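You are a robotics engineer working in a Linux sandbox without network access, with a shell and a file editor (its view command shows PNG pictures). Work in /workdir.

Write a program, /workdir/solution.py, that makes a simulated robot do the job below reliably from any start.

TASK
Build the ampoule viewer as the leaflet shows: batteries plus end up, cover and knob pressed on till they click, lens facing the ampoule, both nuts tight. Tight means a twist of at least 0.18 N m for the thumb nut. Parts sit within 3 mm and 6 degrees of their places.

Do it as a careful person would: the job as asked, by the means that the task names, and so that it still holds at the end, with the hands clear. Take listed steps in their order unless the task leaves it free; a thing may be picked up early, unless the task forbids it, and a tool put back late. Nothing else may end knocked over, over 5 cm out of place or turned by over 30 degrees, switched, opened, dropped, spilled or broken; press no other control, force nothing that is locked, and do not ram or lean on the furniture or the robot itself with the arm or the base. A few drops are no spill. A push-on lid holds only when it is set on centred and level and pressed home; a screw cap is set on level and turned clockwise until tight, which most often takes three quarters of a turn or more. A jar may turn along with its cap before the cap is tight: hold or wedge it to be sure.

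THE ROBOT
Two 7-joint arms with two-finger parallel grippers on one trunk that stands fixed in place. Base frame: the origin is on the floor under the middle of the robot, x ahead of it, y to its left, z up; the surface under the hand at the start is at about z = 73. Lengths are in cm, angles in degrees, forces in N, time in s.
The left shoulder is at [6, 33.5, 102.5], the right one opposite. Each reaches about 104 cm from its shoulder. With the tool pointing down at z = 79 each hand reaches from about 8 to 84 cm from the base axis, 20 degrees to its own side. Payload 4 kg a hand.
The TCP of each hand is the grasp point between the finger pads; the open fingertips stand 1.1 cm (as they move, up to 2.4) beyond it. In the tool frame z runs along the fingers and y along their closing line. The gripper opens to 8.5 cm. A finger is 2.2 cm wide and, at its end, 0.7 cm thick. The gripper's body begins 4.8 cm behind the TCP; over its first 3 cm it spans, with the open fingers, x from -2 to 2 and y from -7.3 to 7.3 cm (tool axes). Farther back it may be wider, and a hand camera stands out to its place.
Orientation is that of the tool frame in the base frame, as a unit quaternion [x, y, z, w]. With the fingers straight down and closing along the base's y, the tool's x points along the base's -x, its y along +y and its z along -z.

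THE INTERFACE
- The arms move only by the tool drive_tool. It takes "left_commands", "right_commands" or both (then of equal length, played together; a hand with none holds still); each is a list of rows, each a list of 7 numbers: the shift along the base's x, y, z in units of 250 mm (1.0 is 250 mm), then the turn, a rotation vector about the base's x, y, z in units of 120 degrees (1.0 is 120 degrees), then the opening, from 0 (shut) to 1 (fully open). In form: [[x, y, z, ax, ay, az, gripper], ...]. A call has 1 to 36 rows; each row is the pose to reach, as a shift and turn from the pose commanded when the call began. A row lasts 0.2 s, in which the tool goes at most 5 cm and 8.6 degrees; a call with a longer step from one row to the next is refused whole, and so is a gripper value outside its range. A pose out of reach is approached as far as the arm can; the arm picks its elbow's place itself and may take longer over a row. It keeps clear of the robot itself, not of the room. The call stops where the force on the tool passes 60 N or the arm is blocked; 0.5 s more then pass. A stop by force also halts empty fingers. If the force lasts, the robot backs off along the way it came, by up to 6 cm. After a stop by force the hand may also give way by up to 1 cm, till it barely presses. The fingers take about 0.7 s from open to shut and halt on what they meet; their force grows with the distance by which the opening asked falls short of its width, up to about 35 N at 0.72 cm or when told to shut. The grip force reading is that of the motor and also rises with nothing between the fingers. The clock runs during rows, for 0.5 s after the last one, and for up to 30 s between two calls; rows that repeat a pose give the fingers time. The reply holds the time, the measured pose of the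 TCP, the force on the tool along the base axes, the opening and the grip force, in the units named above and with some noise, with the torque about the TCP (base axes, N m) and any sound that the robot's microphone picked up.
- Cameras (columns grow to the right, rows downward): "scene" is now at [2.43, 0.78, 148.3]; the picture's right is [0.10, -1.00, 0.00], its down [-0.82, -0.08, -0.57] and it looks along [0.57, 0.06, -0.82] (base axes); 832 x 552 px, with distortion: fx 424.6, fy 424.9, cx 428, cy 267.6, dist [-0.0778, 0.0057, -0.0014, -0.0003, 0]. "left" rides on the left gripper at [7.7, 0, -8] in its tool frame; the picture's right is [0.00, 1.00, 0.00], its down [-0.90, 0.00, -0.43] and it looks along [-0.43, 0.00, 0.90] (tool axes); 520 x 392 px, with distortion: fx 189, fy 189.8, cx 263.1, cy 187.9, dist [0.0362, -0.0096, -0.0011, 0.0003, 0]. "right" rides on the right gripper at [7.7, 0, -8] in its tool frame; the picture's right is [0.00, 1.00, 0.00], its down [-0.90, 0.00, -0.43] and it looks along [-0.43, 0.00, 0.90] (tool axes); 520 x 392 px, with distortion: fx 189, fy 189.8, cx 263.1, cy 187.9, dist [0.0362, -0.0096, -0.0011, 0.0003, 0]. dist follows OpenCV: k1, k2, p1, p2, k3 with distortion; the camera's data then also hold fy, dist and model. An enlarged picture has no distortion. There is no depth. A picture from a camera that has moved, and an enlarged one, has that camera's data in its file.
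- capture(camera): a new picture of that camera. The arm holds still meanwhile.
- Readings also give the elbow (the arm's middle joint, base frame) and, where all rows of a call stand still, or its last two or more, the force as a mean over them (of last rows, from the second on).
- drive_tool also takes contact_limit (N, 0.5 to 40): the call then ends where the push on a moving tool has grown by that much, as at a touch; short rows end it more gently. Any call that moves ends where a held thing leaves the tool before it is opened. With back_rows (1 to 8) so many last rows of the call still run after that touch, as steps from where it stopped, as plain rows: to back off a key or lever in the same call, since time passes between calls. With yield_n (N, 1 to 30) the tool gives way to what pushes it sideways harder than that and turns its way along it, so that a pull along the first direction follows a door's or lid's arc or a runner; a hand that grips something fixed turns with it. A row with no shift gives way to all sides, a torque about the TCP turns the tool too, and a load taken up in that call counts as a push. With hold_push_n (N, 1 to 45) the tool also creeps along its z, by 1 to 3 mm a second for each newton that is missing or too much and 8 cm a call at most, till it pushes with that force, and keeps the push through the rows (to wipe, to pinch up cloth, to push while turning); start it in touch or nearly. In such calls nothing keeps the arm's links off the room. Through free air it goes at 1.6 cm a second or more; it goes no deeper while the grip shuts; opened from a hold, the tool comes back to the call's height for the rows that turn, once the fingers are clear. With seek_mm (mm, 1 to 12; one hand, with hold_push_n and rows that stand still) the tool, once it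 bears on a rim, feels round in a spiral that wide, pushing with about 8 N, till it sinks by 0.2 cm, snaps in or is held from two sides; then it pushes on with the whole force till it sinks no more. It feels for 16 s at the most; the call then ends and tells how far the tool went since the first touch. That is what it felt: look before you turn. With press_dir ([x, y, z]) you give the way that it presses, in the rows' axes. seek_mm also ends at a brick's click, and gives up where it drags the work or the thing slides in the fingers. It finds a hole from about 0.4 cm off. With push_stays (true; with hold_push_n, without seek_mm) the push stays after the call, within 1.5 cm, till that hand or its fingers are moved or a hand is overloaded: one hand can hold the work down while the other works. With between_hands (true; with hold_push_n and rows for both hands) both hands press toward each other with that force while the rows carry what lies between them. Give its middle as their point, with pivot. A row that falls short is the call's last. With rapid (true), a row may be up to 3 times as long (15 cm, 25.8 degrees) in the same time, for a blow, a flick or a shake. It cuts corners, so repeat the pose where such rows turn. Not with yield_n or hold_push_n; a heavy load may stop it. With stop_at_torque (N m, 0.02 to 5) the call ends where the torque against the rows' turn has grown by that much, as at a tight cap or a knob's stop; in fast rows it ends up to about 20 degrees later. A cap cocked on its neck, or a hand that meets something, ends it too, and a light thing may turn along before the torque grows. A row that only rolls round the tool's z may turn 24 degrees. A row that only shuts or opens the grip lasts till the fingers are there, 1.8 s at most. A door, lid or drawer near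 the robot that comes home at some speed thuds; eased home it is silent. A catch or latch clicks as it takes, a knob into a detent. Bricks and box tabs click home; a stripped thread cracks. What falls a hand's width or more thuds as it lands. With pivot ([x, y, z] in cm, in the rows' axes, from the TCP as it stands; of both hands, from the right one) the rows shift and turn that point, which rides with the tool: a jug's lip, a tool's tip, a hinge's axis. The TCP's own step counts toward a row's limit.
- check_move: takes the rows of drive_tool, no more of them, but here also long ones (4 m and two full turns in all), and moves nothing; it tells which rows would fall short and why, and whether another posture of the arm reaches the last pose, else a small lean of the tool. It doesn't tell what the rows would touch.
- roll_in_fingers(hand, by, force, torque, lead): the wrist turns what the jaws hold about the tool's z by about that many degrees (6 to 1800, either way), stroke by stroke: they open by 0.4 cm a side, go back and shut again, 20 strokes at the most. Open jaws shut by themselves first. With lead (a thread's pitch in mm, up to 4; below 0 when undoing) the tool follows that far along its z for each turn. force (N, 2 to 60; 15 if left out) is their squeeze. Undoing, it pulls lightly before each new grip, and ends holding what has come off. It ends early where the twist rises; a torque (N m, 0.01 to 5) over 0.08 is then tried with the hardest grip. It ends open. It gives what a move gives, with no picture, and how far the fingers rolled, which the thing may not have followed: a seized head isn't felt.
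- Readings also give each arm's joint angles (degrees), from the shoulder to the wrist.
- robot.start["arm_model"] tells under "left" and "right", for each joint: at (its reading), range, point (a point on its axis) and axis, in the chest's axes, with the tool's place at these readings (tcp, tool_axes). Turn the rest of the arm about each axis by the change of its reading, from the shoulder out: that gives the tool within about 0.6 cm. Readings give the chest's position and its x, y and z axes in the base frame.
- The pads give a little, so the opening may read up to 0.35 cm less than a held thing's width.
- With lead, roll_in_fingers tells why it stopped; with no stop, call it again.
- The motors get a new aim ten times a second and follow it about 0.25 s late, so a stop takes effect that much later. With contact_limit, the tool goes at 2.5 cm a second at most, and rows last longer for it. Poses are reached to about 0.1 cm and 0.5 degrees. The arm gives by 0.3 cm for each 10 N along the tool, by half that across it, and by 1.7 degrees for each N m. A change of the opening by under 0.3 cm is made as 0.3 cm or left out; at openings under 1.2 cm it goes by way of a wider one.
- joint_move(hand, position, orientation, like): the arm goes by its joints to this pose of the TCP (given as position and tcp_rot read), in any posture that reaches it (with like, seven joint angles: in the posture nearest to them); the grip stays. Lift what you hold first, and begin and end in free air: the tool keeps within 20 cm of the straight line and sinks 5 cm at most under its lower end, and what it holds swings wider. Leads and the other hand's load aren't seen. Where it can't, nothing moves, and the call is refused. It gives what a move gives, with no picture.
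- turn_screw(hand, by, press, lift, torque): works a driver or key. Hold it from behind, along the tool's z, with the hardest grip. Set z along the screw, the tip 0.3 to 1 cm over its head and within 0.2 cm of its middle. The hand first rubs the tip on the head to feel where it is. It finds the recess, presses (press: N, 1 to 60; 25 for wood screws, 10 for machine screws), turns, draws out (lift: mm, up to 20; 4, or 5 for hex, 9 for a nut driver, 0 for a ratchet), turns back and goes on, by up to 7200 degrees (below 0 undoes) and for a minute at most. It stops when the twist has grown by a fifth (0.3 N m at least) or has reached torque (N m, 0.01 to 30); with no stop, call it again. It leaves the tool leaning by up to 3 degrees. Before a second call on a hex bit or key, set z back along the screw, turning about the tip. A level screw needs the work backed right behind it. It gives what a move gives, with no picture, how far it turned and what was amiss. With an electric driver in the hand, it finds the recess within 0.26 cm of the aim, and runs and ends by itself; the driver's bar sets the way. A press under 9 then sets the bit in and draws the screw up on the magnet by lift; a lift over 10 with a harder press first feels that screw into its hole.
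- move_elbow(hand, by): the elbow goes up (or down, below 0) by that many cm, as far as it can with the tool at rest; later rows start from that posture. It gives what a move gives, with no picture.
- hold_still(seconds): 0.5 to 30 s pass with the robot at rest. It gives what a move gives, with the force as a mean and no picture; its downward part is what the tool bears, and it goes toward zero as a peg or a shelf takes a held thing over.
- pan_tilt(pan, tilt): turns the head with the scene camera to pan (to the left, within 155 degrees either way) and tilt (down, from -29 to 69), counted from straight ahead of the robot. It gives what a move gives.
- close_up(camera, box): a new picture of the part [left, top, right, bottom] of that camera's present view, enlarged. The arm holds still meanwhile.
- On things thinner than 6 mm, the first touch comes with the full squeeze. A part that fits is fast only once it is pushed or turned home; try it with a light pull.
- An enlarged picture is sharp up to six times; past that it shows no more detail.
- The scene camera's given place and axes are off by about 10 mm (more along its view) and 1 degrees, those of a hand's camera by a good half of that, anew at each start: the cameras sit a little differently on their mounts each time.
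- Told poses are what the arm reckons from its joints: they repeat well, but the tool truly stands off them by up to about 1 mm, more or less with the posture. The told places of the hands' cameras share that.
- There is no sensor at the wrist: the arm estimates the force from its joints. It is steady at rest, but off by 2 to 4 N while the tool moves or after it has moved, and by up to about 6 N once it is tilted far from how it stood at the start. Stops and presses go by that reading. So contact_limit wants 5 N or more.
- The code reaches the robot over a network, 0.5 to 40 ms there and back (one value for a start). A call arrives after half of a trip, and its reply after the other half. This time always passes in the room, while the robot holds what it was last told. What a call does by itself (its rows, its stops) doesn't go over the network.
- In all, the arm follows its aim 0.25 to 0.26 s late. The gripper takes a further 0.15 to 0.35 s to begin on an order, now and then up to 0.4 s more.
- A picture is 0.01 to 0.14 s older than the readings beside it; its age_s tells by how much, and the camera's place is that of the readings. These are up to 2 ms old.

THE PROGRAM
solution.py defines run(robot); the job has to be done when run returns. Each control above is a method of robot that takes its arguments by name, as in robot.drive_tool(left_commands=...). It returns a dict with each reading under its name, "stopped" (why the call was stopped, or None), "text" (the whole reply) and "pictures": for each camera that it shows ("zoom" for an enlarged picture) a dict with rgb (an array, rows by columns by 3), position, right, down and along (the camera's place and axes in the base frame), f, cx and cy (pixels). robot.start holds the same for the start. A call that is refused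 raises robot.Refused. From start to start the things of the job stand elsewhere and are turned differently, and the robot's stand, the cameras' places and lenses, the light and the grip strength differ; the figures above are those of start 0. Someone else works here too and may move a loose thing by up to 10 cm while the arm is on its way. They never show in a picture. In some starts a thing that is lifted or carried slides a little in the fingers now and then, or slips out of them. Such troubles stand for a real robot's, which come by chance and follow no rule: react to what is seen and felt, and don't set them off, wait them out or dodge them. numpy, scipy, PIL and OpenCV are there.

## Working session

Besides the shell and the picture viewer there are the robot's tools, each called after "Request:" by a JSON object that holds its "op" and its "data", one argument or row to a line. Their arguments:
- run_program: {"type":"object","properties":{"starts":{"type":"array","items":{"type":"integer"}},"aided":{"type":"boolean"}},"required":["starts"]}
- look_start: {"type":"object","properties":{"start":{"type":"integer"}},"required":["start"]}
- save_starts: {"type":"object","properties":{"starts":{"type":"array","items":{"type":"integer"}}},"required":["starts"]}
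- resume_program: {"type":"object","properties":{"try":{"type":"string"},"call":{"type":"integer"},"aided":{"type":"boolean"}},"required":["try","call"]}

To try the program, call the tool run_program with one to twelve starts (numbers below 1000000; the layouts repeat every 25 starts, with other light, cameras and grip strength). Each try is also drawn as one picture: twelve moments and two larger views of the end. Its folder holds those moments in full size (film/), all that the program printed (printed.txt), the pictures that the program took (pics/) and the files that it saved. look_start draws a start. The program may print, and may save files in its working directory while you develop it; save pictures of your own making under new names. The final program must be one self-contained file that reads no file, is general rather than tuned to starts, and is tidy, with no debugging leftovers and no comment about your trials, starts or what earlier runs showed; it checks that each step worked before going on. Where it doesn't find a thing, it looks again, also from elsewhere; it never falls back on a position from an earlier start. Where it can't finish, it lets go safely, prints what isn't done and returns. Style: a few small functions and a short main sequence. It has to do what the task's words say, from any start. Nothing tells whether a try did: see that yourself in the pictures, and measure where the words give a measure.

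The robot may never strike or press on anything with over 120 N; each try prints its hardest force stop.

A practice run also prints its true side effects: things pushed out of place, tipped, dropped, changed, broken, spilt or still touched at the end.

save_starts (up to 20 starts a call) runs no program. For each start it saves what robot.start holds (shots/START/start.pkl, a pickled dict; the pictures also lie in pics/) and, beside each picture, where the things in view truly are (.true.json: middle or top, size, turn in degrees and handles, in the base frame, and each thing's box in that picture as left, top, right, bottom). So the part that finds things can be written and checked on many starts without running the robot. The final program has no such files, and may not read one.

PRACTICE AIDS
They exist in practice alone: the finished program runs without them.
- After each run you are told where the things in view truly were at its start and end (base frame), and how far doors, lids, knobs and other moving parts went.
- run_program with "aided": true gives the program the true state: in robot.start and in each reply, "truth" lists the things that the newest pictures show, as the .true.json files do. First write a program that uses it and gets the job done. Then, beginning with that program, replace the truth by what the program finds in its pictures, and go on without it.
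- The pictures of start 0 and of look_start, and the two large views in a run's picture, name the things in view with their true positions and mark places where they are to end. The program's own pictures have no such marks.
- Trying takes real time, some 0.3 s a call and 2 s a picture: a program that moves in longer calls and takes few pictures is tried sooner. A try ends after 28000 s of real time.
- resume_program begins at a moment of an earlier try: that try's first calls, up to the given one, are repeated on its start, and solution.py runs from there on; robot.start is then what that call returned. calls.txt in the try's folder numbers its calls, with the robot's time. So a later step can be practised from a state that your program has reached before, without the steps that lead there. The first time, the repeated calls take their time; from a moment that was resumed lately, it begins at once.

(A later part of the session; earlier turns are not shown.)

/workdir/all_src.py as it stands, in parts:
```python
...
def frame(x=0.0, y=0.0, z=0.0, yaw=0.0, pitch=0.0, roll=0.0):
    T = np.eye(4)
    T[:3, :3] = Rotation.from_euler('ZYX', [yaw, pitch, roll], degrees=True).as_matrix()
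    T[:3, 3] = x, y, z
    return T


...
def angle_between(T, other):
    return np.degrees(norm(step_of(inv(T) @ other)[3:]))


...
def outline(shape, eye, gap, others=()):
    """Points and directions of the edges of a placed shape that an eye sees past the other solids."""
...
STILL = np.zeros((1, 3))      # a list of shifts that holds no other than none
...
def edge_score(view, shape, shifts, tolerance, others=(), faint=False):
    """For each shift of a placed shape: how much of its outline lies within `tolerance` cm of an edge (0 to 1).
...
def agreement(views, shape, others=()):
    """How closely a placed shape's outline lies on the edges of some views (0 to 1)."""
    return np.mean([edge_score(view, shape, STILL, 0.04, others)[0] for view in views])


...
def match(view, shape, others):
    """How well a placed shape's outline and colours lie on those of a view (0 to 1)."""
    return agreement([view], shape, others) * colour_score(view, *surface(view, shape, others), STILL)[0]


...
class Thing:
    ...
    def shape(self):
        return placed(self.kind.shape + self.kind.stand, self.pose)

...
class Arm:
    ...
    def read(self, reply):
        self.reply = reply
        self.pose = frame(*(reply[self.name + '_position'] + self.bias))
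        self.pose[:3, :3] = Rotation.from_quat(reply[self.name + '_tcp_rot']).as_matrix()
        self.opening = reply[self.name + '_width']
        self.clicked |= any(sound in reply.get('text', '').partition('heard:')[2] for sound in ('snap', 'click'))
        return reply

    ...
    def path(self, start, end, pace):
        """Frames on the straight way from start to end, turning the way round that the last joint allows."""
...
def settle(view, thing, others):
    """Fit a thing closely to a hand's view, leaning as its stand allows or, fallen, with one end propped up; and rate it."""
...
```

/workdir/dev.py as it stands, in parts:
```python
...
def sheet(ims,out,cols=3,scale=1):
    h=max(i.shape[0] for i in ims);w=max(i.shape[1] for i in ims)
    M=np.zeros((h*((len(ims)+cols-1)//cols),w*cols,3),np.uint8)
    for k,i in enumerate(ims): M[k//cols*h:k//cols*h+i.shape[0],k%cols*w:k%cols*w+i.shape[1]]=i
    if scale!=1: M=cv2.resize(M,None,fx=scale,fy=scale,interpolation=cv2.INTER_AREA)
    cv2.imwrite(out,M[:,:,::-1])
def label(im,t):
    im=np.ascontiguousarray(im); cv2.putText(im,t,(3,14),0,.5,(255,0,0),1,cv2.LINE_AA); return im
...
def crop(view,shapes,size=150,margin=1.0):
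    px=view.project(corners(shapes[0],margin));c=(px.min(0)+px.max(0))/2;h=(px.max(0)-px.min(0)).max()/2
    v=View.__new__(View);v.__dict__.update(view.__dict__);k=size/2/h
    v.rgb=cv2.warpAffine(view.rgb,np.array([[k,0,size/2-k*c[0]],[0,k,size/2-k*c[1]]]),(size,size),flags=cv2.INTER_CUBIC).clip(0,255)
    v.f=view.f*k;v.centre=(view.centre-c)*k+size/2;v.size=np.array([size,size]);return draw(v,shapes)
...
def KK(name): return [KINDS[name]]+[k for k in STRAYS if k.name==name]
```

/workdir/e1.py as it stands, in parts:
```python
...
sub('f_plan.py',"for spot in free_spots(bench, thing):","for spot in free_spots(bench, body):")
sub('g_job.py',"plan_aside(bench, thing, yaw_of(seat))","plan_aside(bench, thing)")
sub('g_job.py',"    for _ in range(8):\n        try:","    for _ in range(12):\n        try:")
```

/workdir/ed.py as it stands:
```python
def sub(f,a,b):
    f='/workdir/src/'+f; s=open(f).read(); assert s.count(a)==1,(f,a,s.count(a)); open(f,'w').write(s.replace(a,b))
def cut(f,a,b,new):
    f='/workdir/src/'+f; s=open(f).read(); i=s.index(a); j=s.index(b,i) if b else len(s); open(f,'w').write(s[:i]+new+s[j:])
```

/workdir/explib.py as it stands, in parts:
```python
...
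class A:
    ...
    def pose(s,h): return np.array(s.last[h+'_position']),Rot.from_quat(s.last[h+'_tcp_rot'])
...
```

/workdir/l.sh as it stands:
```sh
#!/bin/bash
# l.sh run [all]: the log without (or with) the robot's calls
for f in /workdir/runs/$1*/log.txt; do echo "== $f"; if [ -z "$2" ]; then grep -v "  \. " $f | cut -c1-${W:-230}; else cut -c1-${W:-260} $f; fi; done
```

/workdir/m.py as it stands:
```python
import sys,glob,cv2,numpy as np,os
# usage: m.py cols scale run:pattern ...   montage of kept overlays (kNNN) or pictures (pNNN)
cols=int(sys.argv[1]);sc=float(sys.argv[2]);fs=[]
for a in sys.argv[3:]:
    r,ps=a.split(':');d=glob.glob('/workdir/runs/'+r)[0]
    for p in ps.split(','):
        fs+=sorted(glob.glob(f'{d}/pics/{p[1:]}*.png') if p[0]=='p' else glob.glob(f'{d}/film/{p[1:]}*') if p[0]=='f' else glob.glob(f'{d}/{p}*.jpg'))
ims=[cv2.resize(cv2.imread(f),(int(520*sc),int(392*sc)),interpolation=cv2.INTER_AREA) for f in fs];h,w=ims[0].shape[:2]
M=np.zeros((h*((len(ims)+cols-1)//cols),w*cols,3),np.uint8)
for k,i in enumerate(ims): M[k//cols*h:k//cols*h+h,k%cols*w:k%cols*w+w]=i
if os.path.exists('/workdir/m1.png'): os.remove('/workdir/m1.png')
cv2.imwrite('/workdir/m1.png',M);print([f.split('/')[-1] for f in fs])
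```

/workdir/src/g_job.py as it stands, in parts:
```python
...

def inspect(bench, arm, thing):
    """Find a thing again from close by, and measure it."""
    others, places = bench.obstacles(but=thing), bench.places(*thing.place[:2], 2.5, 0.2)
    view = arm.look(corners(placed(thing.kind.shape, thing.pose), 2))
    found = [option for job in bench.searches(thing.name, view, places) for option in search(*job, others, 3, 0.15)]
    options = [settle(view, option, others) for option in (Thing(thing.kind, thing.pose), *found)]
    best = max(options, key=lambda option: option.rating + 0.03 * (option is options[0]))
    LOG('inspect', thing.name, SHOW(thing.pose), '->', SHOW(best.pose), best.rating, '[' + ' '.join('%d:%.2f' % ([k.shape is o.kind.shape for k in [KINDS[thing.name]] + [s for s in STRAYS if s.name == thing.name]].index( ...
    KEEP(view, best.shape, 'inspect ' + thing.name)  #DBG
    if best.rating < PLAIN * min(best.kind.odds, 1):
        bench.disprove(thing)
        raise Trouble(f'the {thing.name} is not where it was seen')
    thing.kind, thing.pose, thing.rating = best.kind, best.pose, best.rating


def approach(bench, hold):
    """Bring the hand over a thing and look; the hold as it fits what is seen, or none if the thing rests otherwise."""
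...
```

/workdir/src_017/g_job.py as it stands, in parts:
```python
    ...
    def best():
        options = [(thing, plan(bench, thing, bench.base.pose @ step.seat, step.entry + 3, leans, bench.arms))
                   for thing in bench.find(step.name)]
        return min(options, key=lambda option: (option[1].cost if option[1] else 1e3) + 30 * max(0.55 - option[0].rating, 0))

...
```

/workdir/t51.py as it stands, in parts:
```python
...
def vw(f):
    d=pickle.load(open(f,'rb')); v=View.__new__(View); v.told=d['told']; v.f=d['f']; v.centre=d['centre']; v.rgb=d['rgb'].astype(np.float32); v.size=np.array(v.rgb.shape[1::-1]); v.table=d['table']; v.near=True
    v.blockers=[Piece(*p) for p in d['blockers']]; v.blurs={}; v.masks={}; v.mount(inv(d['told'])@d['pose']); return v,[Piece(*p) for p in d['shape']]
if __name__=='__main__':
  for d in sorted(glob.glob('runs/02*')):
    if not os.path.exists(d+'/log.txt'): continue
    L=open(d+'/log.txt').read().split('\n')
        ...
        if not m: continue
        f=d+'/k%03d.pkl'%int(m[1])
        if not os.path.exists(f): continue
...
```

```bash
cd /workdir; W=190 ./l.sh 025_start38 | awk '/SEATED bar/{f=1} f' | grep -v "aim error\|survey" | sed 's/\[[0-9]:.*//' | head -90
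```

```text
[493] SEATED bar (-0.00 0.03 0.00 | 0.2 -0.1 -0.0) rate 0.722
[493] plan nut right cost 2.512 w 2.52 (52.12 -45.86 75.75 | 90.0 -0.0 -180.0) (58.65 3.54 90.34 | 120.1 0.0 -180.0)
[496] inspect nut (52.12 -45.86 73.00 | 0.0 0.0 0.0) -> (52.09 -45.85 73.01 | -0.0 0.0 0.0) 0.856 
[499] gripped nut 0.05 43.2 (-0.04 -0.01 -0.02 | 0.1 -0.3 0.2)
[500] hold nut S (0.05 0.01 0.01 | 0.0 0.1 0.3) 0.79 0.93 
[503] hold nut  (-0.01 0.00 0.01 | 0.0 0.1 -0.2) 1.0 0.94 
[504] seat nut (0.08 0.01 0.03 | 0.2 -0.0 0.0) [0.67]
[509] stopped nut (-0.03 0.01 -0.00 | -0.1 -0.2 0.2)
[516] SEATED nut (0.05 0.01 0.08 | -0.0 0.2 -0.3) rate 0.952
[518] plan nut right cost 5.662 w 2.52 (74.93 -10.40 75.91 | 165.0 10.0 -180.0) (38.49 -7.17 75.91 | 120.0 10.0 180.0)
[520] inspect nut (75.27 -10.49 73.00 | 0.0 0.0 -0.0) -> (75.28 -10.50 73.00 | 0.0 0.0 -0.0) 0.882 
[523] gripped nut 0.0 35.6 (-0.07 0.06 0.01 | 0.0 0.1 0.1)
[524] hold nut S (0.02 0.04 -0.00 | 0.1 0.1 -0.3) 0.96 0.93 
[526] TROUBLE the nut was dropped 
[536] plan nut right cost 5.678 w 2.52 (74.87 -10.38 75.91 | 165.0 10.0 180.0) (38.49 -7.17 75.91 | 120.0 10.0 180.0)
[538] inspect nut (75.20 -10.47 73.00 | 0.0 0.0 0.0) -> (75.24 -10.49 73.01 | 0.0 0.0 -0.0) 0.878 
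[541] gripped nut 0.0 35.9 (0.08 -0.03 0.06 | -0.4 0.1 0.0)
[542] hold nut S (0.03 0.01 0.00 | 0.0 0.0 0.3) 0.96 0.92 
[546] hold nut  (0.00 -0.00 0.00 | -0.0 0.0 0.3) 0.97 0.92 
[547] TROUBLE the nut was dropped 
[557] plan nut_ right cost 15.064 w 2.5 (41.10 -8.67 75.48 | 90.0 -55.0 -180.0) (39.44 -6.18 75.78 | 150.0 35.0 180.0)
[559] inspect nut (41.10 -7.14 73.00 | -0.0 0.0 -0.0) -> (40.52 -7.21 72.99 | 10.4 -0.0 0.0) 0.645 
[562] plan nut_ left cost 5.936 w 2.5 (40.99 -7.12 75.59 | -169.6 0.0 180.0) (32.67 -12.00 75.60 | -90.0 0.0 180.0)
[564] inspect nut (40.52 -7.21 72.99 | 10.4 -0.0 0.0) -> (40.57 -7.05 73.01 | -167.9 -0.0 -0.0) 0.609 
[567] plan nut_ right cost 5.879 w 2.5 (40.11 -7.15 75.61 | -167.9 -0.0 180.0) (32.67 -12.00 75.60 | 90.0 0.0 180.0)
[569] inspect nut (40.57 -7.05 73.01 | -167.9 -0.0 -0.0) -> (40.53 -7.07 73.02 | -168.0 -0.0 -0.0) 0.66 
[572] gripped nut 0.07 36.3 (-0.01 0.04 -0.01 | 0.2 -0.4 0.2)
[573] hold nut S (0.01 0.02 0.00 | -0.1 -0.0 0.1) 0.87 0.87 
[576] hold nut  (-0.01 0.00 0.02 | -0.2 -0.0 0.0) 0.87 0.82 
[581] stopped nut (0.05 -0.09 0.06 | -0.1 -0.3 -0.0)
[587] plan nut_ left cost 12.876 w 2.5 (32.67 -10.29 75.21 | -90.0 -65.0 -180.0) (35.83 -2.95 76.16 | -150.0 25.0 -180.0)
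[589] inspect nut (32.67 -12.47 73.00 | 90.0 0.0 0.0) -> (32.95 -12.42 73.00 | 89.5 -0.0 0.0) 0.524 
[592] gripped nut 0.07 36.6 (0.05 0.06 -0.13 | -0.1 0.2 -0.0)
[593] hold nut S (-0.02 0.03 0.02 | 0.6 -0.2 0.1) 0.89 0.87 
[597] hold nut  (-0.00 0.01 -0.00 | 0.0 -0.1 -0.1) 0.86 0.81 
[602] stopped nut (-0.37 0.03 0.06 | 0.2 0.1 -0.1)
[604] plan nut right cost 2.449 w 2.52 (36.67 -2.47 75.75 | 120.0 0.0 -180.0) (58.69 -18.46 90.36 | 90.1 0.0 -180.0)
[608] inspect nut (36.67 -2.47 73.00 | 30.0 0.0 0.0) -> (36.48 -2.52 72.99 | -0.0 0.0 0.0) 0.902 
[612] plan nut_ right cost 12.884 w 2.5 (36.48 -4.43 75.20 | 90.0 -65.0 -180.0) (35.50 -11.30 76.16 | 135.0 25.0 180.0)
[614] inspect nut (36.48 -2.52 72.99 | -0.0 0.0 0.0) -> (36.50 -2.61 72.98 | 0.0 0.0 -0.0) 0.929 
[617] gripped nut 0.02 43.3 (-0.04 -0.01 0.01 | -0.1 0.4 0.0)
[618] hold nut S (-0.01 0.04 -0.02 | -0.3 -0.4 0.4) 0.78 0.81 
[621] hold nut  (0.02 0.01 -0.04 | -0.9 -0.1 0.1) 0.8 0.73 
[626] stopped nut (0.12 0.10 -0.00 | -0.3 -0.5 0.3)
[632] plan nut_ right cost 5.759 w 2.5 (37.00 -12.80 75.60 | 135.0 0.0 180.0) (36.67 -2.94 75.60 | 90.0 0.0 -180.0)
[634] inspect nut (36.67 -12.47 73.00 | -45.0 0.0 0.0) -> (36.33 -12.91 73.00 | 134.0 -0.0 -0.0) 0.588 
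[638] plan nut_ right cost 5.753 w 2.5 (36.00 -12.57 75.60 | 134.0 -0.0 180.0) (36.67 -2.00 75.60 | 90.0 0.0 180.0)
[640] inspect nut (36.33 -12.91 73.00 | 134.0 -0.0 -0.0) -> (36.33 -12.89 73.00 | 134.1 -0.0 0.0) 0.686 
[643] gripped nut -0.03 35.7 (-0.02 -0.03 -0.03 | -0.2 -0.0 -0.3)
[644] hold nut S (0.02 0.02 -0.00 | 0.1 -0.1 0.1) 0.86 0.85 
[647] hold nut  (-0.00 0.00 0.00 | 0.1 -0.0 0.0) 0.87 0.82 
[652] stopped nut (-0.01 -0.00 0.00 | -0.1 0.0 0.1)
[658] plan nut_ left cost 12.842 w 2.5 (36.67 -0.29 75.21 | -90.0 -65.0 -180.0) (37.99 -13.15 76.16 | -135.0 25.0 -180.0)
[660] inspect nut (36.67 -2.47 73.00 | 90.0 0.0 0.0) -> (36.71 -2.48 72.99 | 89.7 0.0 0.0) 0.526 
[663] gripped nut 0.02 38.2 (-0.14 0.09 -0.08 | 0.2 0.1 -0.0)
[664] hold nut S (-0.02 0.02 -0.00 | 0.3 -0.2 0.1) 0.89 0.85 
[668] hold nut  (0.01 0.00 -0.01 | 0.0 -0.0 0.0) 0.81 0.77 
[673] stopped nut (-0.37 -0.05 -0.01 | 0.3 -0.0 -0.1)
[675] plan nut right cost 2.456 w 2.52 (38.67 -12.47 75.75 | 120.0 0.0 180.0) (58.69 -18.46 90.36 | 90.1 0.0 -180.0)
[679] inspect nut (38.67 -12.47 73.00 | 45.0 0.0 0.0) -> (38.56 -12.61 73.00 | 0.0 0.0 0.0) 0.914 
[679] TROUBLE the nut does not get to its place 
[689] plan nut_ right cost 12.906 w 2.5 (38.56 -14.55 75.21 | 90.0 -65.0 -180.0) (37.39 -11.47 76.16 | 135.0 25.0 180.0)
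[691] inspect nut (38.56 -12.64 73.00 | 0.0 0.0 0.0) -> (38.58 -12.73 72.98 | 0.0 -0.0 -0.0) 0.922 
[694] gripped nut -0.03 42.8 (0.04 0.01 -0.02 | 0.2 0.0 0.2)
[695] hold nut S (-0.04 0.02 -0.02 | -0.2 -0.4 0.0) 0.81 0.81 
[698] hold nut  (0.02 0.00 -0.02 | -0.4 -0.1 0.0) 0.77 0.73 
[703] stopped nut (0.10 0.03 -0.00 | -0.3 -0.4 0.2)
[709] plan nut_ right cost 5.764 w 2.5 (38.89 -12.97 75.60 | 135.0 0.0 180.0) (36.67 -2.94 75.60 | 90.0 0.0 -180.0)
[711] inspect nut (38.56 -12.64 73.00 | -45.0 0.0 0.0) -> (38.47 -12.86 73.00 | 135.2 -0.0 -0.0) 0.61 
[715] plan nut_ right cost 5.767 w 2.5 (38.13 -12.53 75.60 | 135.2 -0.0 180.0) (36.67 -2.00 75.60 | 90.0 0.0 180.0)
[717] inspect nut (38.47 -12.86 73.00 | 135.2 -0.0 -0.0) -> (38.47 -12.85 73.00 | 135.5 -0.0 -0.0) 0.671 
[720] gripped nut 0.02 43.4 (0.05 -0.06 -0.03 | 0.2 0.0 -0.0)
[721] hold nut S (0.00 0.03 -0.00 | -0.3 -0.0 0.2) 0.89 0.85 
[724] hold nut  (0.00 0.00 -0.00 | -0.1 -0.0 0.0) 0.87 0.82 
[729] stopped nut (0.02 0.00 0.01 | 0.1 0.1 0.0)
[735] plan nut_ left cost 12.842 w 2.5 (36.67 -0.29 75.21 | -90.0 -65.0 -180.0) (37.99 -13.15 76.16 | -135.0 25.0 -180.0)
[737] inspect nut (36.67 -2.47 73.00 | 90.0 0.0 0.0) -> (36.69 -2.40 73.00 | 90.0 -0.0 0.0) 0.503 
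[740] gripped nut 0.02 35.5 (-0.09 0.09 -0.10 | 0.2 0.7 -0.2)
[741] hold nut S (-0.04 0.01 -0.01 | -0.3 -0.3 0.1) 0.85 0.85 
[745] hold nut  (-0.03 0.00 -0.18 | 0.0 -0.2 -0.0) 0.81 0.82 SLID
[750] stopped nut (-0.26 -0.03 0.04 | 0.2 0.0 0.2)
[752] plan nut right cost 2.456 w 2.52 (38.67 -12.47 75.75 | 120.0 0.0 180.0) (58.69 -18.46 90.36 | 90.1 0.0 -180.0)
[756] inspect nut (38.67 -12.47 73.00 | 45.0 0.0 0.0) -> (38.66 -12.58 73.00 | 0.0 0.0 0.0) 0.913 
[757] plan nut_ right cost 12.945 w 2.5 (38.66 -14.49 75.21 | 90.0 -65.0 -180.0) (37.49 -11.42 76.16 | 135.0 25.0 180.0)
[759] inspect nut (38.66 -12.58 73.00 | 0.0 0.0 0.0) -> (38.69 -12.68 72.98 | 0.0 -0.0 -0.0) 0.922 
[762] gripped nut -0.03 42.9 (0.03 -0.03 0.01 | 0.2 -0.2 -0.1)
[763] hold nut S (-0.02 0.02 -0.02 | -0.2 -0.4 0.2) 0.82 0.81 
[766] hold nut  (0.01 -0.00 -0.02 | -0.0 -0.2 0.0) 0.78 0.75 
[771] stopped nut (0.07 -0.00 0.09 | 0.0 -0.4 0.2)
[777] plan nut_ right cost 5.764 w 2.5 (38.99 -12.92 75.60 | 135.0 0.0 180.0) (36.67 -2.94 75.60 | 90.0 0.0 -180.0)
```

```bash
cd /workdir; W=250 ./l.sh 025_start38 | awk '/SEATED bar/{f=1} f' | grep "inspect nut\|TROUBLE\|SEATED" | sed 's/inspect nut//; s/ -\?0\.[0-9] -\?0\.[0-9])/)/g' | tail -n +10; python3 m.py 4 0.62 025_start38:k538,k569,k589,k608,k634,k660,k679,k756
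```

```text
[569]  (40.57 -7.05 73.01 | -167.9) -> (40.53 -7.07 73.02 | -168.0) 0.66 [1:0.66 0:0.49 1:0.66 2:0.43]
[589]  (32.67 -12.47 73.00 | 90.0) -> (32.95 -12.42 73.00 | 89.5) 0.524 [1:0.52 0:0.42 1:0.54 1:0.32 2:0.40]
[608]  (36.67 -2.47 73.00 | 30.0) -> (36.48 -2.52 72.99 | -0.0) 0.902 [0:0.79 0:0.80 1:0.54 1:0.34 2:0.90]
[614]  (36.48 -2.52 72.99 | -0.0) -> (36.50 -2.61 72.98 | 0.0) 0.929 [2:0.93 0:0.76 1:0.47 1:0.23 2:0.93]
[634]  (36.67 -12.47 73.00 | -45.0) -> (36.33 -12.91 73.00 | 134.0) 0.588 [1:0.26 0:0.46 1:0.59 2:0.40]
[640]  (36.33 -12.91 73.00 | 134.0) -> (36.33 -12.89 73.00 | 134.1) 0.686 [1:0.69 0:0.51 1:0.69 1:0.37 2:0.39]
[660]  (36.67 -2.47 73.00 | 90.0) -> (36.71 -2.48 72.99 | 89.7) 0.526 [1:0.53 0:0.37 1:0.52 2:0.39]
[679]  (38.67 -12.47 73.00 | 45.0) -> (38.56 -12.61 73.00 | 0.0) 0.914 [0:0.81 0:0.80 1:0.56 1:0.37 2:0.91]
[679] TROUBLE the nut does not get to its place 
[691]  (38.56 -12.64 73.00 | 0.0) -> (38.58 -12.73 72.98 | 0.0) 0.922 [2:0.92 0:0.77 1:0.46 2:0.92]
[711]  (38.56 -12.64 73.00 | -45.0) -> (38.47 -12.86 73.00 | 135.2) 0.61 [1:0.54 0:0.46 1:0.61 2:0.37]
[717]  (38.47 -12.86 73.00 | 135.2) -> (38.47 -12.85 73.00 | 135.5) 0.671 [1:0.67 0:0.49 1:0.67 1:0.24 2:0.33]
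[737]  (36.67 -2.47 73.00 | 90.0) -> (36.69 -2.40 73.00 | 90.0) 0.503 [1:0.50 0:0.39 1:0.51 2:0.39]
[756]  (38.67 -12.47 73.00 | 45.0) -> (38.66 -12.58 73.00 | 0.0) 0.913 [0:0.80 0:0.80 1:0.55 1:0.30 2:0.91]
[759]  (38.66 -12.58 73.00 | 0.0) -> (38.69 -12.68 72.98 | 0.0) 0.922 [2:0.92 0:0.76 1:0.46 2:0.92]
[779]  (38.66 -12.58 73.00 | -45.0) -> (38.83 -12.50 73.00 | 135.1) 0.589 [1:0.52 0:0.48 1:0.59 2:0.41]
[785]  (38.83 -12.50 73.00 | 135.1) -> (38.82 -12.47 73.00 | 135.0) 0.663 [1:0.66 0:0.47 1:0.66 1:0.35 2:0.42]
[805]  (36.67 -2.47 73.00 | 90.0) -> (36.67 -2.43 73.01 | 89.8) 0.496 [1:0.50 0:0.38 1:0.50 2:0.42]
[824]  (38.67 -12.47 73.00 | 45.0) -> (38.60 -12.67 73.00 | 0.0) 0.914 [0:0.80 0:0.80 0:0.10 1:0.55 1:0.33 2:0.91]
[824] TROUBLE the nut does not get to its place 
[836]  (38.59 -12.70 73.00 | 0.0) -> (38.62 -12.80 72.98 | 0.0) 0.921 [2:0.92 0:0.76 1:0.45 2:0.92]
[856]  (38.59 -12.70 73.00 | -45.0) -> (38.90 -12.66 73.00 | 135.4) 0.633 [1:0.43 0:0.47 1:0.63 2:0.46]
[862]  (38.90 -12.66 73.00 | 135.4) -> (38.84 -12.66 73.00 | 135.1) 0.664 [1:0.66 0:0.50 1:0.66 1:0.29 2:0.38]
[882]  (36.67 -2.47 73.00 | 90.0) -> (36.71 -2.38 73.00 | 90.0) 0.511 [1:0.51 0:0.37 1:0.51 2:0.44]
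[901]  (38.67 -12.47 73.00 | 45.0) -> (38.64 -12.58 73.00 | 0.0) 0.92 [0:0.80 0:0.80 1:0.54 1:0.32 2:0.92]
[904]  (38.64 -12.58 73.00 | 0.0) -> (38.65 -12.73 72.98 | 0.0) 0.94 [2:0.94 0:0.77 1:0.39 2:0.94]
[924]  (38.64 -12.58 73.00 | -45.0) -> (38.51 -12.72 73.00 | 135.5) 0.592 [1:0.54 0:0.49 1:0.59 2:0.32]
[930]  (38.51 -12.72 73.00 | 135.5) -> (38.52 -12.73 73.00 | 135.4) 0.683 [1:0.68 0:0.49 1:0.68 1:0.21 2:0.42]
[950]  (36.67 -2.47 73.00 | 90.0) -> (36.58 -2.40 73.00 | 90.9) 0.494 [1:0.49 0:0.40 1:0.52 2:0.43]
[969]  (38.67 -12.47 73.00 | 45.0) -> (38.55 -12.59 73.00 | 0.0) 0.918 [0:0.80 0:0.80 1:0.55 1:0.37 2:0.92]
[969] TROUBLE the nut does not get to its place 
[981]  (38.53 -12.62 73.00 | 0.0) -> (38.56 -12.73 72.98 | 0.0) 0.919 [2:0.92 0:0.76 1:0.46 2:0.92]
[1001]  (38.53 -12.62 73.00 | -45.0) -> (38.81 -12.41 73.00 | 135.0) 0.595 [1:0.26 0:0.46 1:0.60 2:0.43]
[1007]  (38.81 -12.41 73.00 | 135.0) -> (38.82 -12.43 73.00 | 134.8) 0.674 [1:0.67 0:0.48 1:0.67 1:0.35 2:0.43]
[1027]  (36.67 -2.47 73.00 | 90.0) -> (36.77 -2.45 73.00 | 89.3) 0.515 [1:0.51 0:0.37 1:0.51 2:0.36]
[1046]  (38.67 -12.47 73.00 | 45.0) -> (38.85 -12.35 73.00 | 0.0) 0.911 [0:0.80 0:0.80 1:0.54 1:0.33 2:0.91 2:0.17]
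[1049]  (38.85 -12.35 73.00 | 0.0) -> (38.84 -12.48 72.99 | 0.0) 0.564 [2:0.56 0:0.48 1:0.22 2:0.56]
[1055] TROUBLE the nut was dropped 
[1070]  (81.69 -34.74 73.00 | -109.2) -> (81.55 -34.68 73.00 | -109.7) 0.834 [1:0.83 0:0.49 1:0.83 1:0.29 2:0.45]
[1092]  (38.67 -7.47 73.00 | 90.0) -> (38.54 -7.41 72.99 | 89.7) 0.666 [1:0.63 0:0.36 1:0.67 2:0.27]
[1110]  (30.67 -12.47 73.00 | 90.0) -> (30.69 -12.62 73.00 | 90.0) 0.856 [0:0.86 0:0.86 1:0.52 1:0.52 1:0.24 2:0.68]
[1130] SEATED nut (0.01 -0.04 -0.02 | -0.0) rate 0.964
['k538_inspect_nut.jpg', 'k569_inspect_nut.jpg', 'k589_inspect_nut.jpg', 'k608_inspect_nut.jpg', 'k634_inspect_nut.jpg', 'k660_inspect_nut.jpg', 'k679_inspect_nut.jpg', 'k756_inspect_nut.jpg']
```

View /workdir/m1.png

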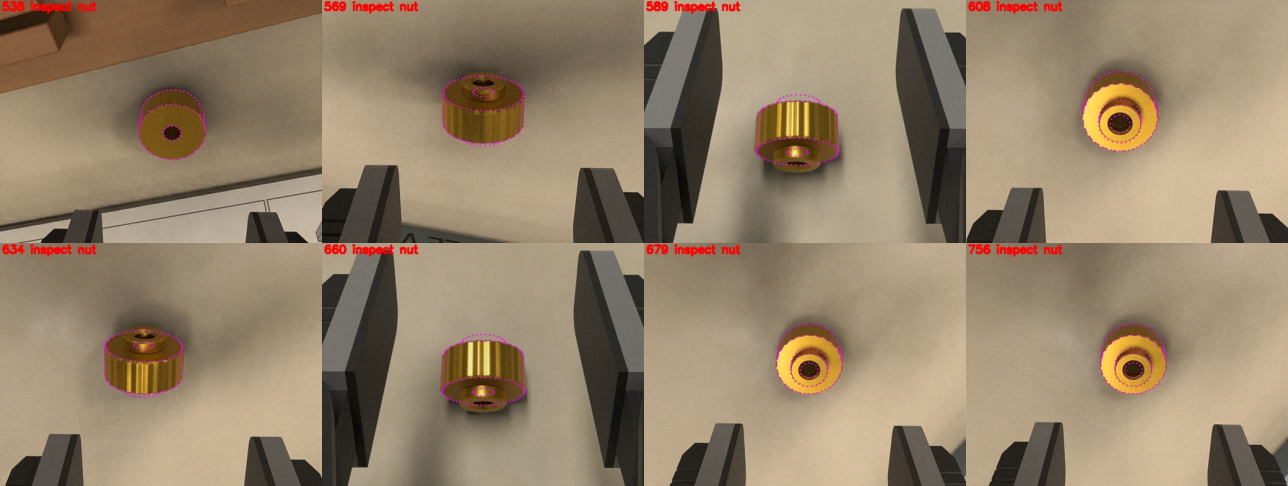

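```bash
cd /workdir; export OMP_NUM_THREADS=1; grep -n "def KK\|def crop\|def sheet\|def label\|def kept" -A3 dev.py | head -40; cat > t53.py <<'E'
from t51 import *
import dev; dev.LOG=lambda *a:None
def cases(name):
  for d in sorted(glob.glob('runs/0[12]*')):
    if not os.path.exists(d+'/log.txt'): continue
    for l in open(d+'/log.txt').read().split('\n'):
        m=re.match(r'\[(\d+)\] inspect %s .*-> \((.*?)\) ([\d.]+)'%name,l)
        if not m or not os.path.exists(f:=d+'/k%03d.pkl'%int(m[1])): continue
        v,sh=vw(f)
        if sh[0].half[2]==0 and abs(sh[1].at[2,2])<.5 and float(m[3])>.45: yield d[5:],int(m[1]),v,frame(*[float(x) for x in m[2].replace('|',' ').split()])
if __name__=='__main__':
    name=sys.argv[1]; k=KK(name)[1]; ims=[]
    for r,n,v,T in cases(name):
        ts=[settle(v,Thing(k,T@frame(yaw=f)),[]) for f in (0,180)]
        ts.sort(key=lambda t:-(t.pose[:3,0]@(v.eye-t.place)))
        def ev(t):
            P,W=outline(t.shape,v.eye,.06,v.blockers); return len(P)*.06
        print(len(ims),r,n,' | '.join('r%.2f f%.2f a%.2f b%.2f L%.1f'%(t.rating,edge_score(v,t.shape,STILL,.06,(),True)[0],agreement([v],t.shape),edge_score(v,t.shape,STILL,.02,())[0],ev(t)) for t in ts))
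        ims.append(label(crop(v,[ts[1].shape],130,.6),str(len(ims))))
    sheet(ims,'m1.png',10)
E
python3 t53.py nut
```

```text
17:def sheet(ims,out,cols=3,scale=1):
18-    h=max(i.shape[0] for i in ims);w=max(i.shape[1] for i in ims)
19-    M=np.zeros((h*((len(ims)+cols-1)//cols),w*cols,3),np.uint8)
20-    for k,i in enumerate(ims): M[k//cols*h:k//cols*h+i.shape[0],k%cols*w:k%cols*w+i.shape[1]]=i
--
23:def label(im,t):
24-    im=np.ascontiguousarray(im); cv2.putText(im,t,(3,14),0,.5,(255,0,0),1,cv2.LINE_AA); return im
25-def ortho(view,z,x0,x1,y0,y1,k=40,T=np.eye(4)):
26-    X,Y=np.meshgrid(np.arange(x1,x0,-1/k),np.arange(y1,y0,-1/k),indexing='ij')
--
91:def crop(view,shapes,size=150,margin=1.0):
92-    px=view.project(corners(shapes[0],margin));c=(px.min(0)+px.max(0))/2;h=(px.max(0)-px.min(0)).max()/2
93-    v=View.__new__(View);v.__dict__.update(view.__dict__);k=size/2/h
94-    v.rgb=cv2.warpAffine(view.rgb,np.array([[k,0,size/2-k*c[0]],[0,k,size/2-k*c[1]]]),(size,size),flags=cv2.INTER_CUBIC).clip(0,255)
--
96:def kept(run,n):
97-    d=pickle.load(open(glob.glob(f'/workdir/runs/{run}*/k{n:03d}.pkl')[0],'rb'));T=d['told']
98-    v=View(dict(right=T[:3,0],down=T[:3,1],along=T[:3,2],position=T[:3,3],f=d['f'],cx=d['centre'][0],cy=d['centre'][1],rgb=d['rgb']),inv(T)@d['pose'],d['table'],True)
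99-    v.blockers=[Piece(*p) for p in d['blockers']];return v,[Piece(*p) for p in d['shape']]
100:def KK(name): return [KINDS[name]]+[k for k in STRAYS if k.name==name]
0 023_start101 1664 r0.55 f0.67 a0.74 b0.72 L18.4 | r0.41 f0.48 a0.50 b0.49 L21.8
1 023_start101 1670 r0.73 f0.83 a0.85 b0.70 L17.9 | r0.47 f0.54 a0.49 b0.38 L21.7
2 023_start103 1803 r0.65 f0.74 a0.71 b0.60 L17.5 | r0.56 f0.63 a0.69 b0.62 L21.7
3 023_start103 1809 r0.70 f0.79 a0.77 b0.63 L17.3 | r0.57 f0.65 a0.69 b0.61 L21.8
4 023_start103 1830 r0.50 f0.57 a0.64 b0.52 L18.5 | r0.53 f0.60 a0.69 b0.59 L21.8
5 023_start103 1874 r0.59 f0.67 a0.65 b0.52 L17.7 | r0.56 f0.63 a0.65 b0.51 L21.7
6 023_start103 1882 r0.68 f0.77 a0.72 b0.56 L17.3 | r0.57 f0.64 a0.67 b0.53 L21.8
7 023_start103 1902 r0.54 f0.62 a0.70 b0.56 L18.2 | r0.55 f0.62 a0.73 b0.60 L21.8
8 023_start103 1955 r0.49 f0.55 a0.59 b0.55 L18.5 | r0.60 f0.68 a0.71 b0.66 L21.7
9 023_start103 1961 r0.64 f0.73 a0.71 b0.60 L17.5 | r0.56 f0.64 a0.68 b0.61 L21.7
10 023_start103 1967 r0.67 f0.76 a0.76 b0.64 L17.3 | r0.58 f0.65 a0.71 b0.61 L21.8
11 023_start103 1987 r0.51 f0.58 a0.65 b0.53 L18.4 | r0.52 f0.59 a0.69 b0.58 L21.7
12 023_start103 2185 r0.79 f0.90 a0.87 b0.80 L15.8 | r0.55 f0.62 a0.61 b0.54 L23.2
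13 023_start103 2205 r0.59 f0.67 a0.78 b0.58 L18.4 | r0.39 f0.44 a0.44 b0.35 L21.8
14 023_start104 803 r0.61 f0.69 a0.67 b0.58 L17.5 | r0.53 f0.60 a0.70 b0.62 L21.7
15 023_start104 852 r0.68 f0.77 a0.78 b0.65 L17.2 | r0.57 f0.65 a0.70 b0.63 L21.8
16 023_start104 872 r0.54 f0.61 a0.67 b0.56 L18.5 | r0.53 f0.61 a0.72 b0.62 L21.8
17 023_start105 900 r0.59 f0.67 a0.64 b0.64 L12.8 | r0.77 f0.87 a0.82 b0.79 L15.2
18 023_start105 921 r0.62 f0.70 a0.75 b0.56 L18.4 | r0.41 f0.46 a0.45 b0.42 L21.7
19 025_start38 559 r0.45 f0.59 a0.60 b0.61 L12.6 | r0.64 f0.84 a0.83 b0.74 L17.1
20 025_start38 564 r0.61 f0.69 a0.59 b0.49 L17.6 | r0.56 f0.63 a0.61 b0.53 L21.8
21 025_start38 569 r0.66 f0.75 a0.68 b0.55 L17.3 | r0.58 f0.66 a0.68 b0.57 L21.8
22 025_start38 589 r0.54 f0.61 a0.68 b0.59 L18.1 | r0.52 f0.59 a0.73 b0.62 L21.8
23 025_start38 634 r0.59 f0.67 a0.67 b0.60 L17.6 | r0.52 f0.60 a0.70 b0.66 L21.8
24 025_start38 640 r0.69 f0.78 a0.77 b0.65 L17.3 | r0.57 f0.65 a0.71 b0.64 L21.8
25 025_start38 660 r0.53 f0.60 a0.68 b0.60 L18.1 | r0.51 f0.58 a0.73 b0.62 L21.8
26 025_start38 711 r0.61 f0.69 a0.69 b0.60 L17.6 | r0.54 f0.61 a0.70 b0.65 L21.8
27 025_start38 717 r0.67 f0.76 a0.75 b0.63 L17.3 | r0.56 f0.64 a0.70 b0.64 L21.8
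28 025_start38 737 r0.51 f0.58 a0.67 b0.58 L18.1 | r0.52 f0.59 a0.76 b0.68 L21.8
29 025_start38 779 r0.59 f0.67 a0.69 b0.59 L17.6 | r0.53 f0.60 a0.69 b0.63 L21.7
30 025_start38 785 r0.66 f0.75 a0.75 b0.63 L17.3 | r0.55 f0.62 a0.70 b0.64 L21.8
31 025_start38 805 r0.50 f0.56 a0.68 b0.57 L18.1 | r0.50 f0.57 a0.74 b0.64 L21.8
32 025_start38 856 r0.63 f0.72 a0.70 b0.61 L17.5 | r0.55 f0.62 a0.69 b0.65 L21.7
33 025_start38 862 r0.66 f0.75 a0.75 b0.62 L17.4 | r0.57 f0.64 a0.70 b0.64 L21.8
34 025_start38 882 r0.51 f0.58 a0.68 b0.60 L18.1 | r0.50 f0.57 a0.73 b0.63 L21.8
35 025_start38 924 r0.59 f0.67 a0.67 b0.58 L17.6 | r0.54 f0.61 a0.69 b0.64 L21.8
36 025_start38 930 r0.68 f0.78 a0.76 b0.63 L17.3 | r0.58 f0.65 a0.70 b0.63 L21.8
37 025_start38 950 r0.52 f0.59 a0.65 b0.56 L18.2 | r0.52 f0.60 a0.72 b0.62 L21.7
38 025_start38 1001 r0.60 f0.68 a0.68 b0.59 L17.6 | r0.53 f0.60 a0.69 b0.65 L21.7
39 025_start38 1007 r0.67 f0.77 a0.75 b0.64 L17.3 | r0.56 f0.63 a0.71 b0.64 L21.8
40 025_start38 1027 r0.51 f0.58 a0.68 b0.58 L18.1 | r0.50 f0.57 a0.75 b0.66 L21.8
41 025_start38 1070 r0.83 f0.95 a0.88 b0.78 L17.2 | r0.56 f0.64 a0.58 b0.52 L21.8
42 025_start38 1092 r0.67 f0.76 a0.76 b0.62 L18.1 | r0.44 f0.50 a0.49 b0.39 L21.8
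```

View /workdir/m1.png

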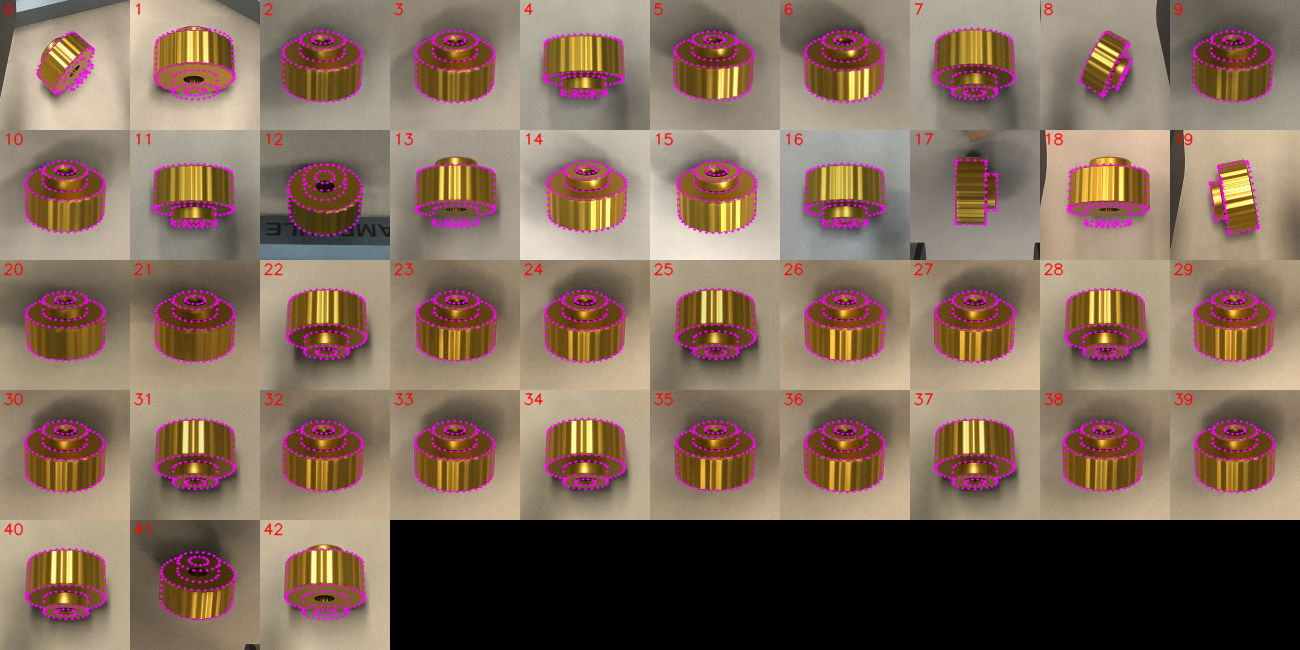

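```bash
cd /workdir; export OMP_NUM_THREADS=1; python3 - <<'E'
from ed import *
sub('g_job.py','''def inspect(bench, arm, thing):''','''def end_for_end(view, thing, others):
    """The frame of a fallen part, turned round if more of its outline is then to be seen."""
    def shown(option):
        return match(view, option.shape, others) * len(outline(option.shape, view.eye, 0.1, others)[0]) ** 0.7

    return max(thing, settle(view, Thing(thing.kind, thing.pose @ frame(yaw=180)), others), key=shown).pose


def inspect(bench, arm, thing):''')
sub('g_job.py','''    thing.kind, thing.pose, thing.rating = best.kind, best.pose, best.rating
''','''    thing.kind, thing.pose, thing.rating = best.kind, best.pose, best.rating
    if thing.kind.righted and thing.kind.period == 360:
        thing.pose = end_for_end(view, thing, others)
''')
E
python3 build.py; cat > t54.py <<'E'
from t53 import *
ims=[]
for name in ('nut','battery','cup','knob','ampoule','lens','cover'):
    out=''
    for r,n,v,T in cases(name):
        _,sh=vw(f'runs/{r}/k{n:03d}.pkl')
        k=min([k for k in KK(name)[1:] if k.righted],key=lambda k:abs(k.shape[0].half-sh[0].half).sum())
        if k.period!=360: continue
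        t=Thing(k,T); P=end_for_end(v,t,[]); f=angle_between(P,T)>90; out+='.F'[int(f)]
        if (f and name!='nut') or (name=='nut' and not f): t.pose=P; ims.append(label(crop(v,[t.shape],130,.6),name[:3]+str(n)))
    print(name,out)
sheet(ims,'m1.png',10)
E
python3 t54.py
```

```text
nut ..FFFFFF.FFF..FFF...FFFFFFFFFFFFFFFFFFFFF..
battery ....F.F......
cup .....
knob F.FF....
ampoule ...........
lens ....
cover 
```

View /workdir/m1.png

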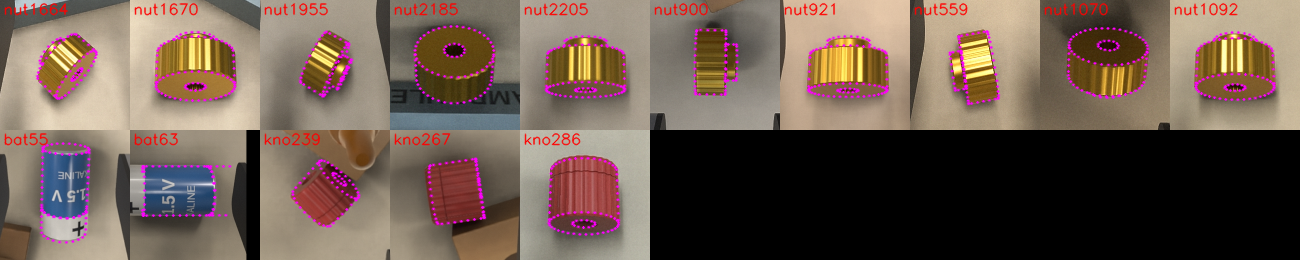

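```bash
cd /workdir; export OMP_NUM_THREADS=1; cat > t55.py <<'E'
from t53 import *
for r,n,v,T in cases('battery'):
    if n in (55,63):
        k=KK('battery')[1]; _,sh=vw(f'runs/{r}/k{n:03d}.pkl')
        ts=[Thing(k,T)]+[settle(v,Thing(k,T@frame(yaw=f)),[]) for f in (0,180)]
        print(r,n,[round(float(match(v,t.shape,[])),2) for t in ts],round(float(match(v,sh,[])),2),[len(outline(t.shape,v.eye,.1)[0]) for t in ts])
E
python3 t55.py
```

```text
022_start102 55 [0.37, 0.39, 0.57] 0.49 [282, 284, 293]
022_start102 63 [0.47, 0.72, 0.54] 0.47 [260, 286, 273]
```

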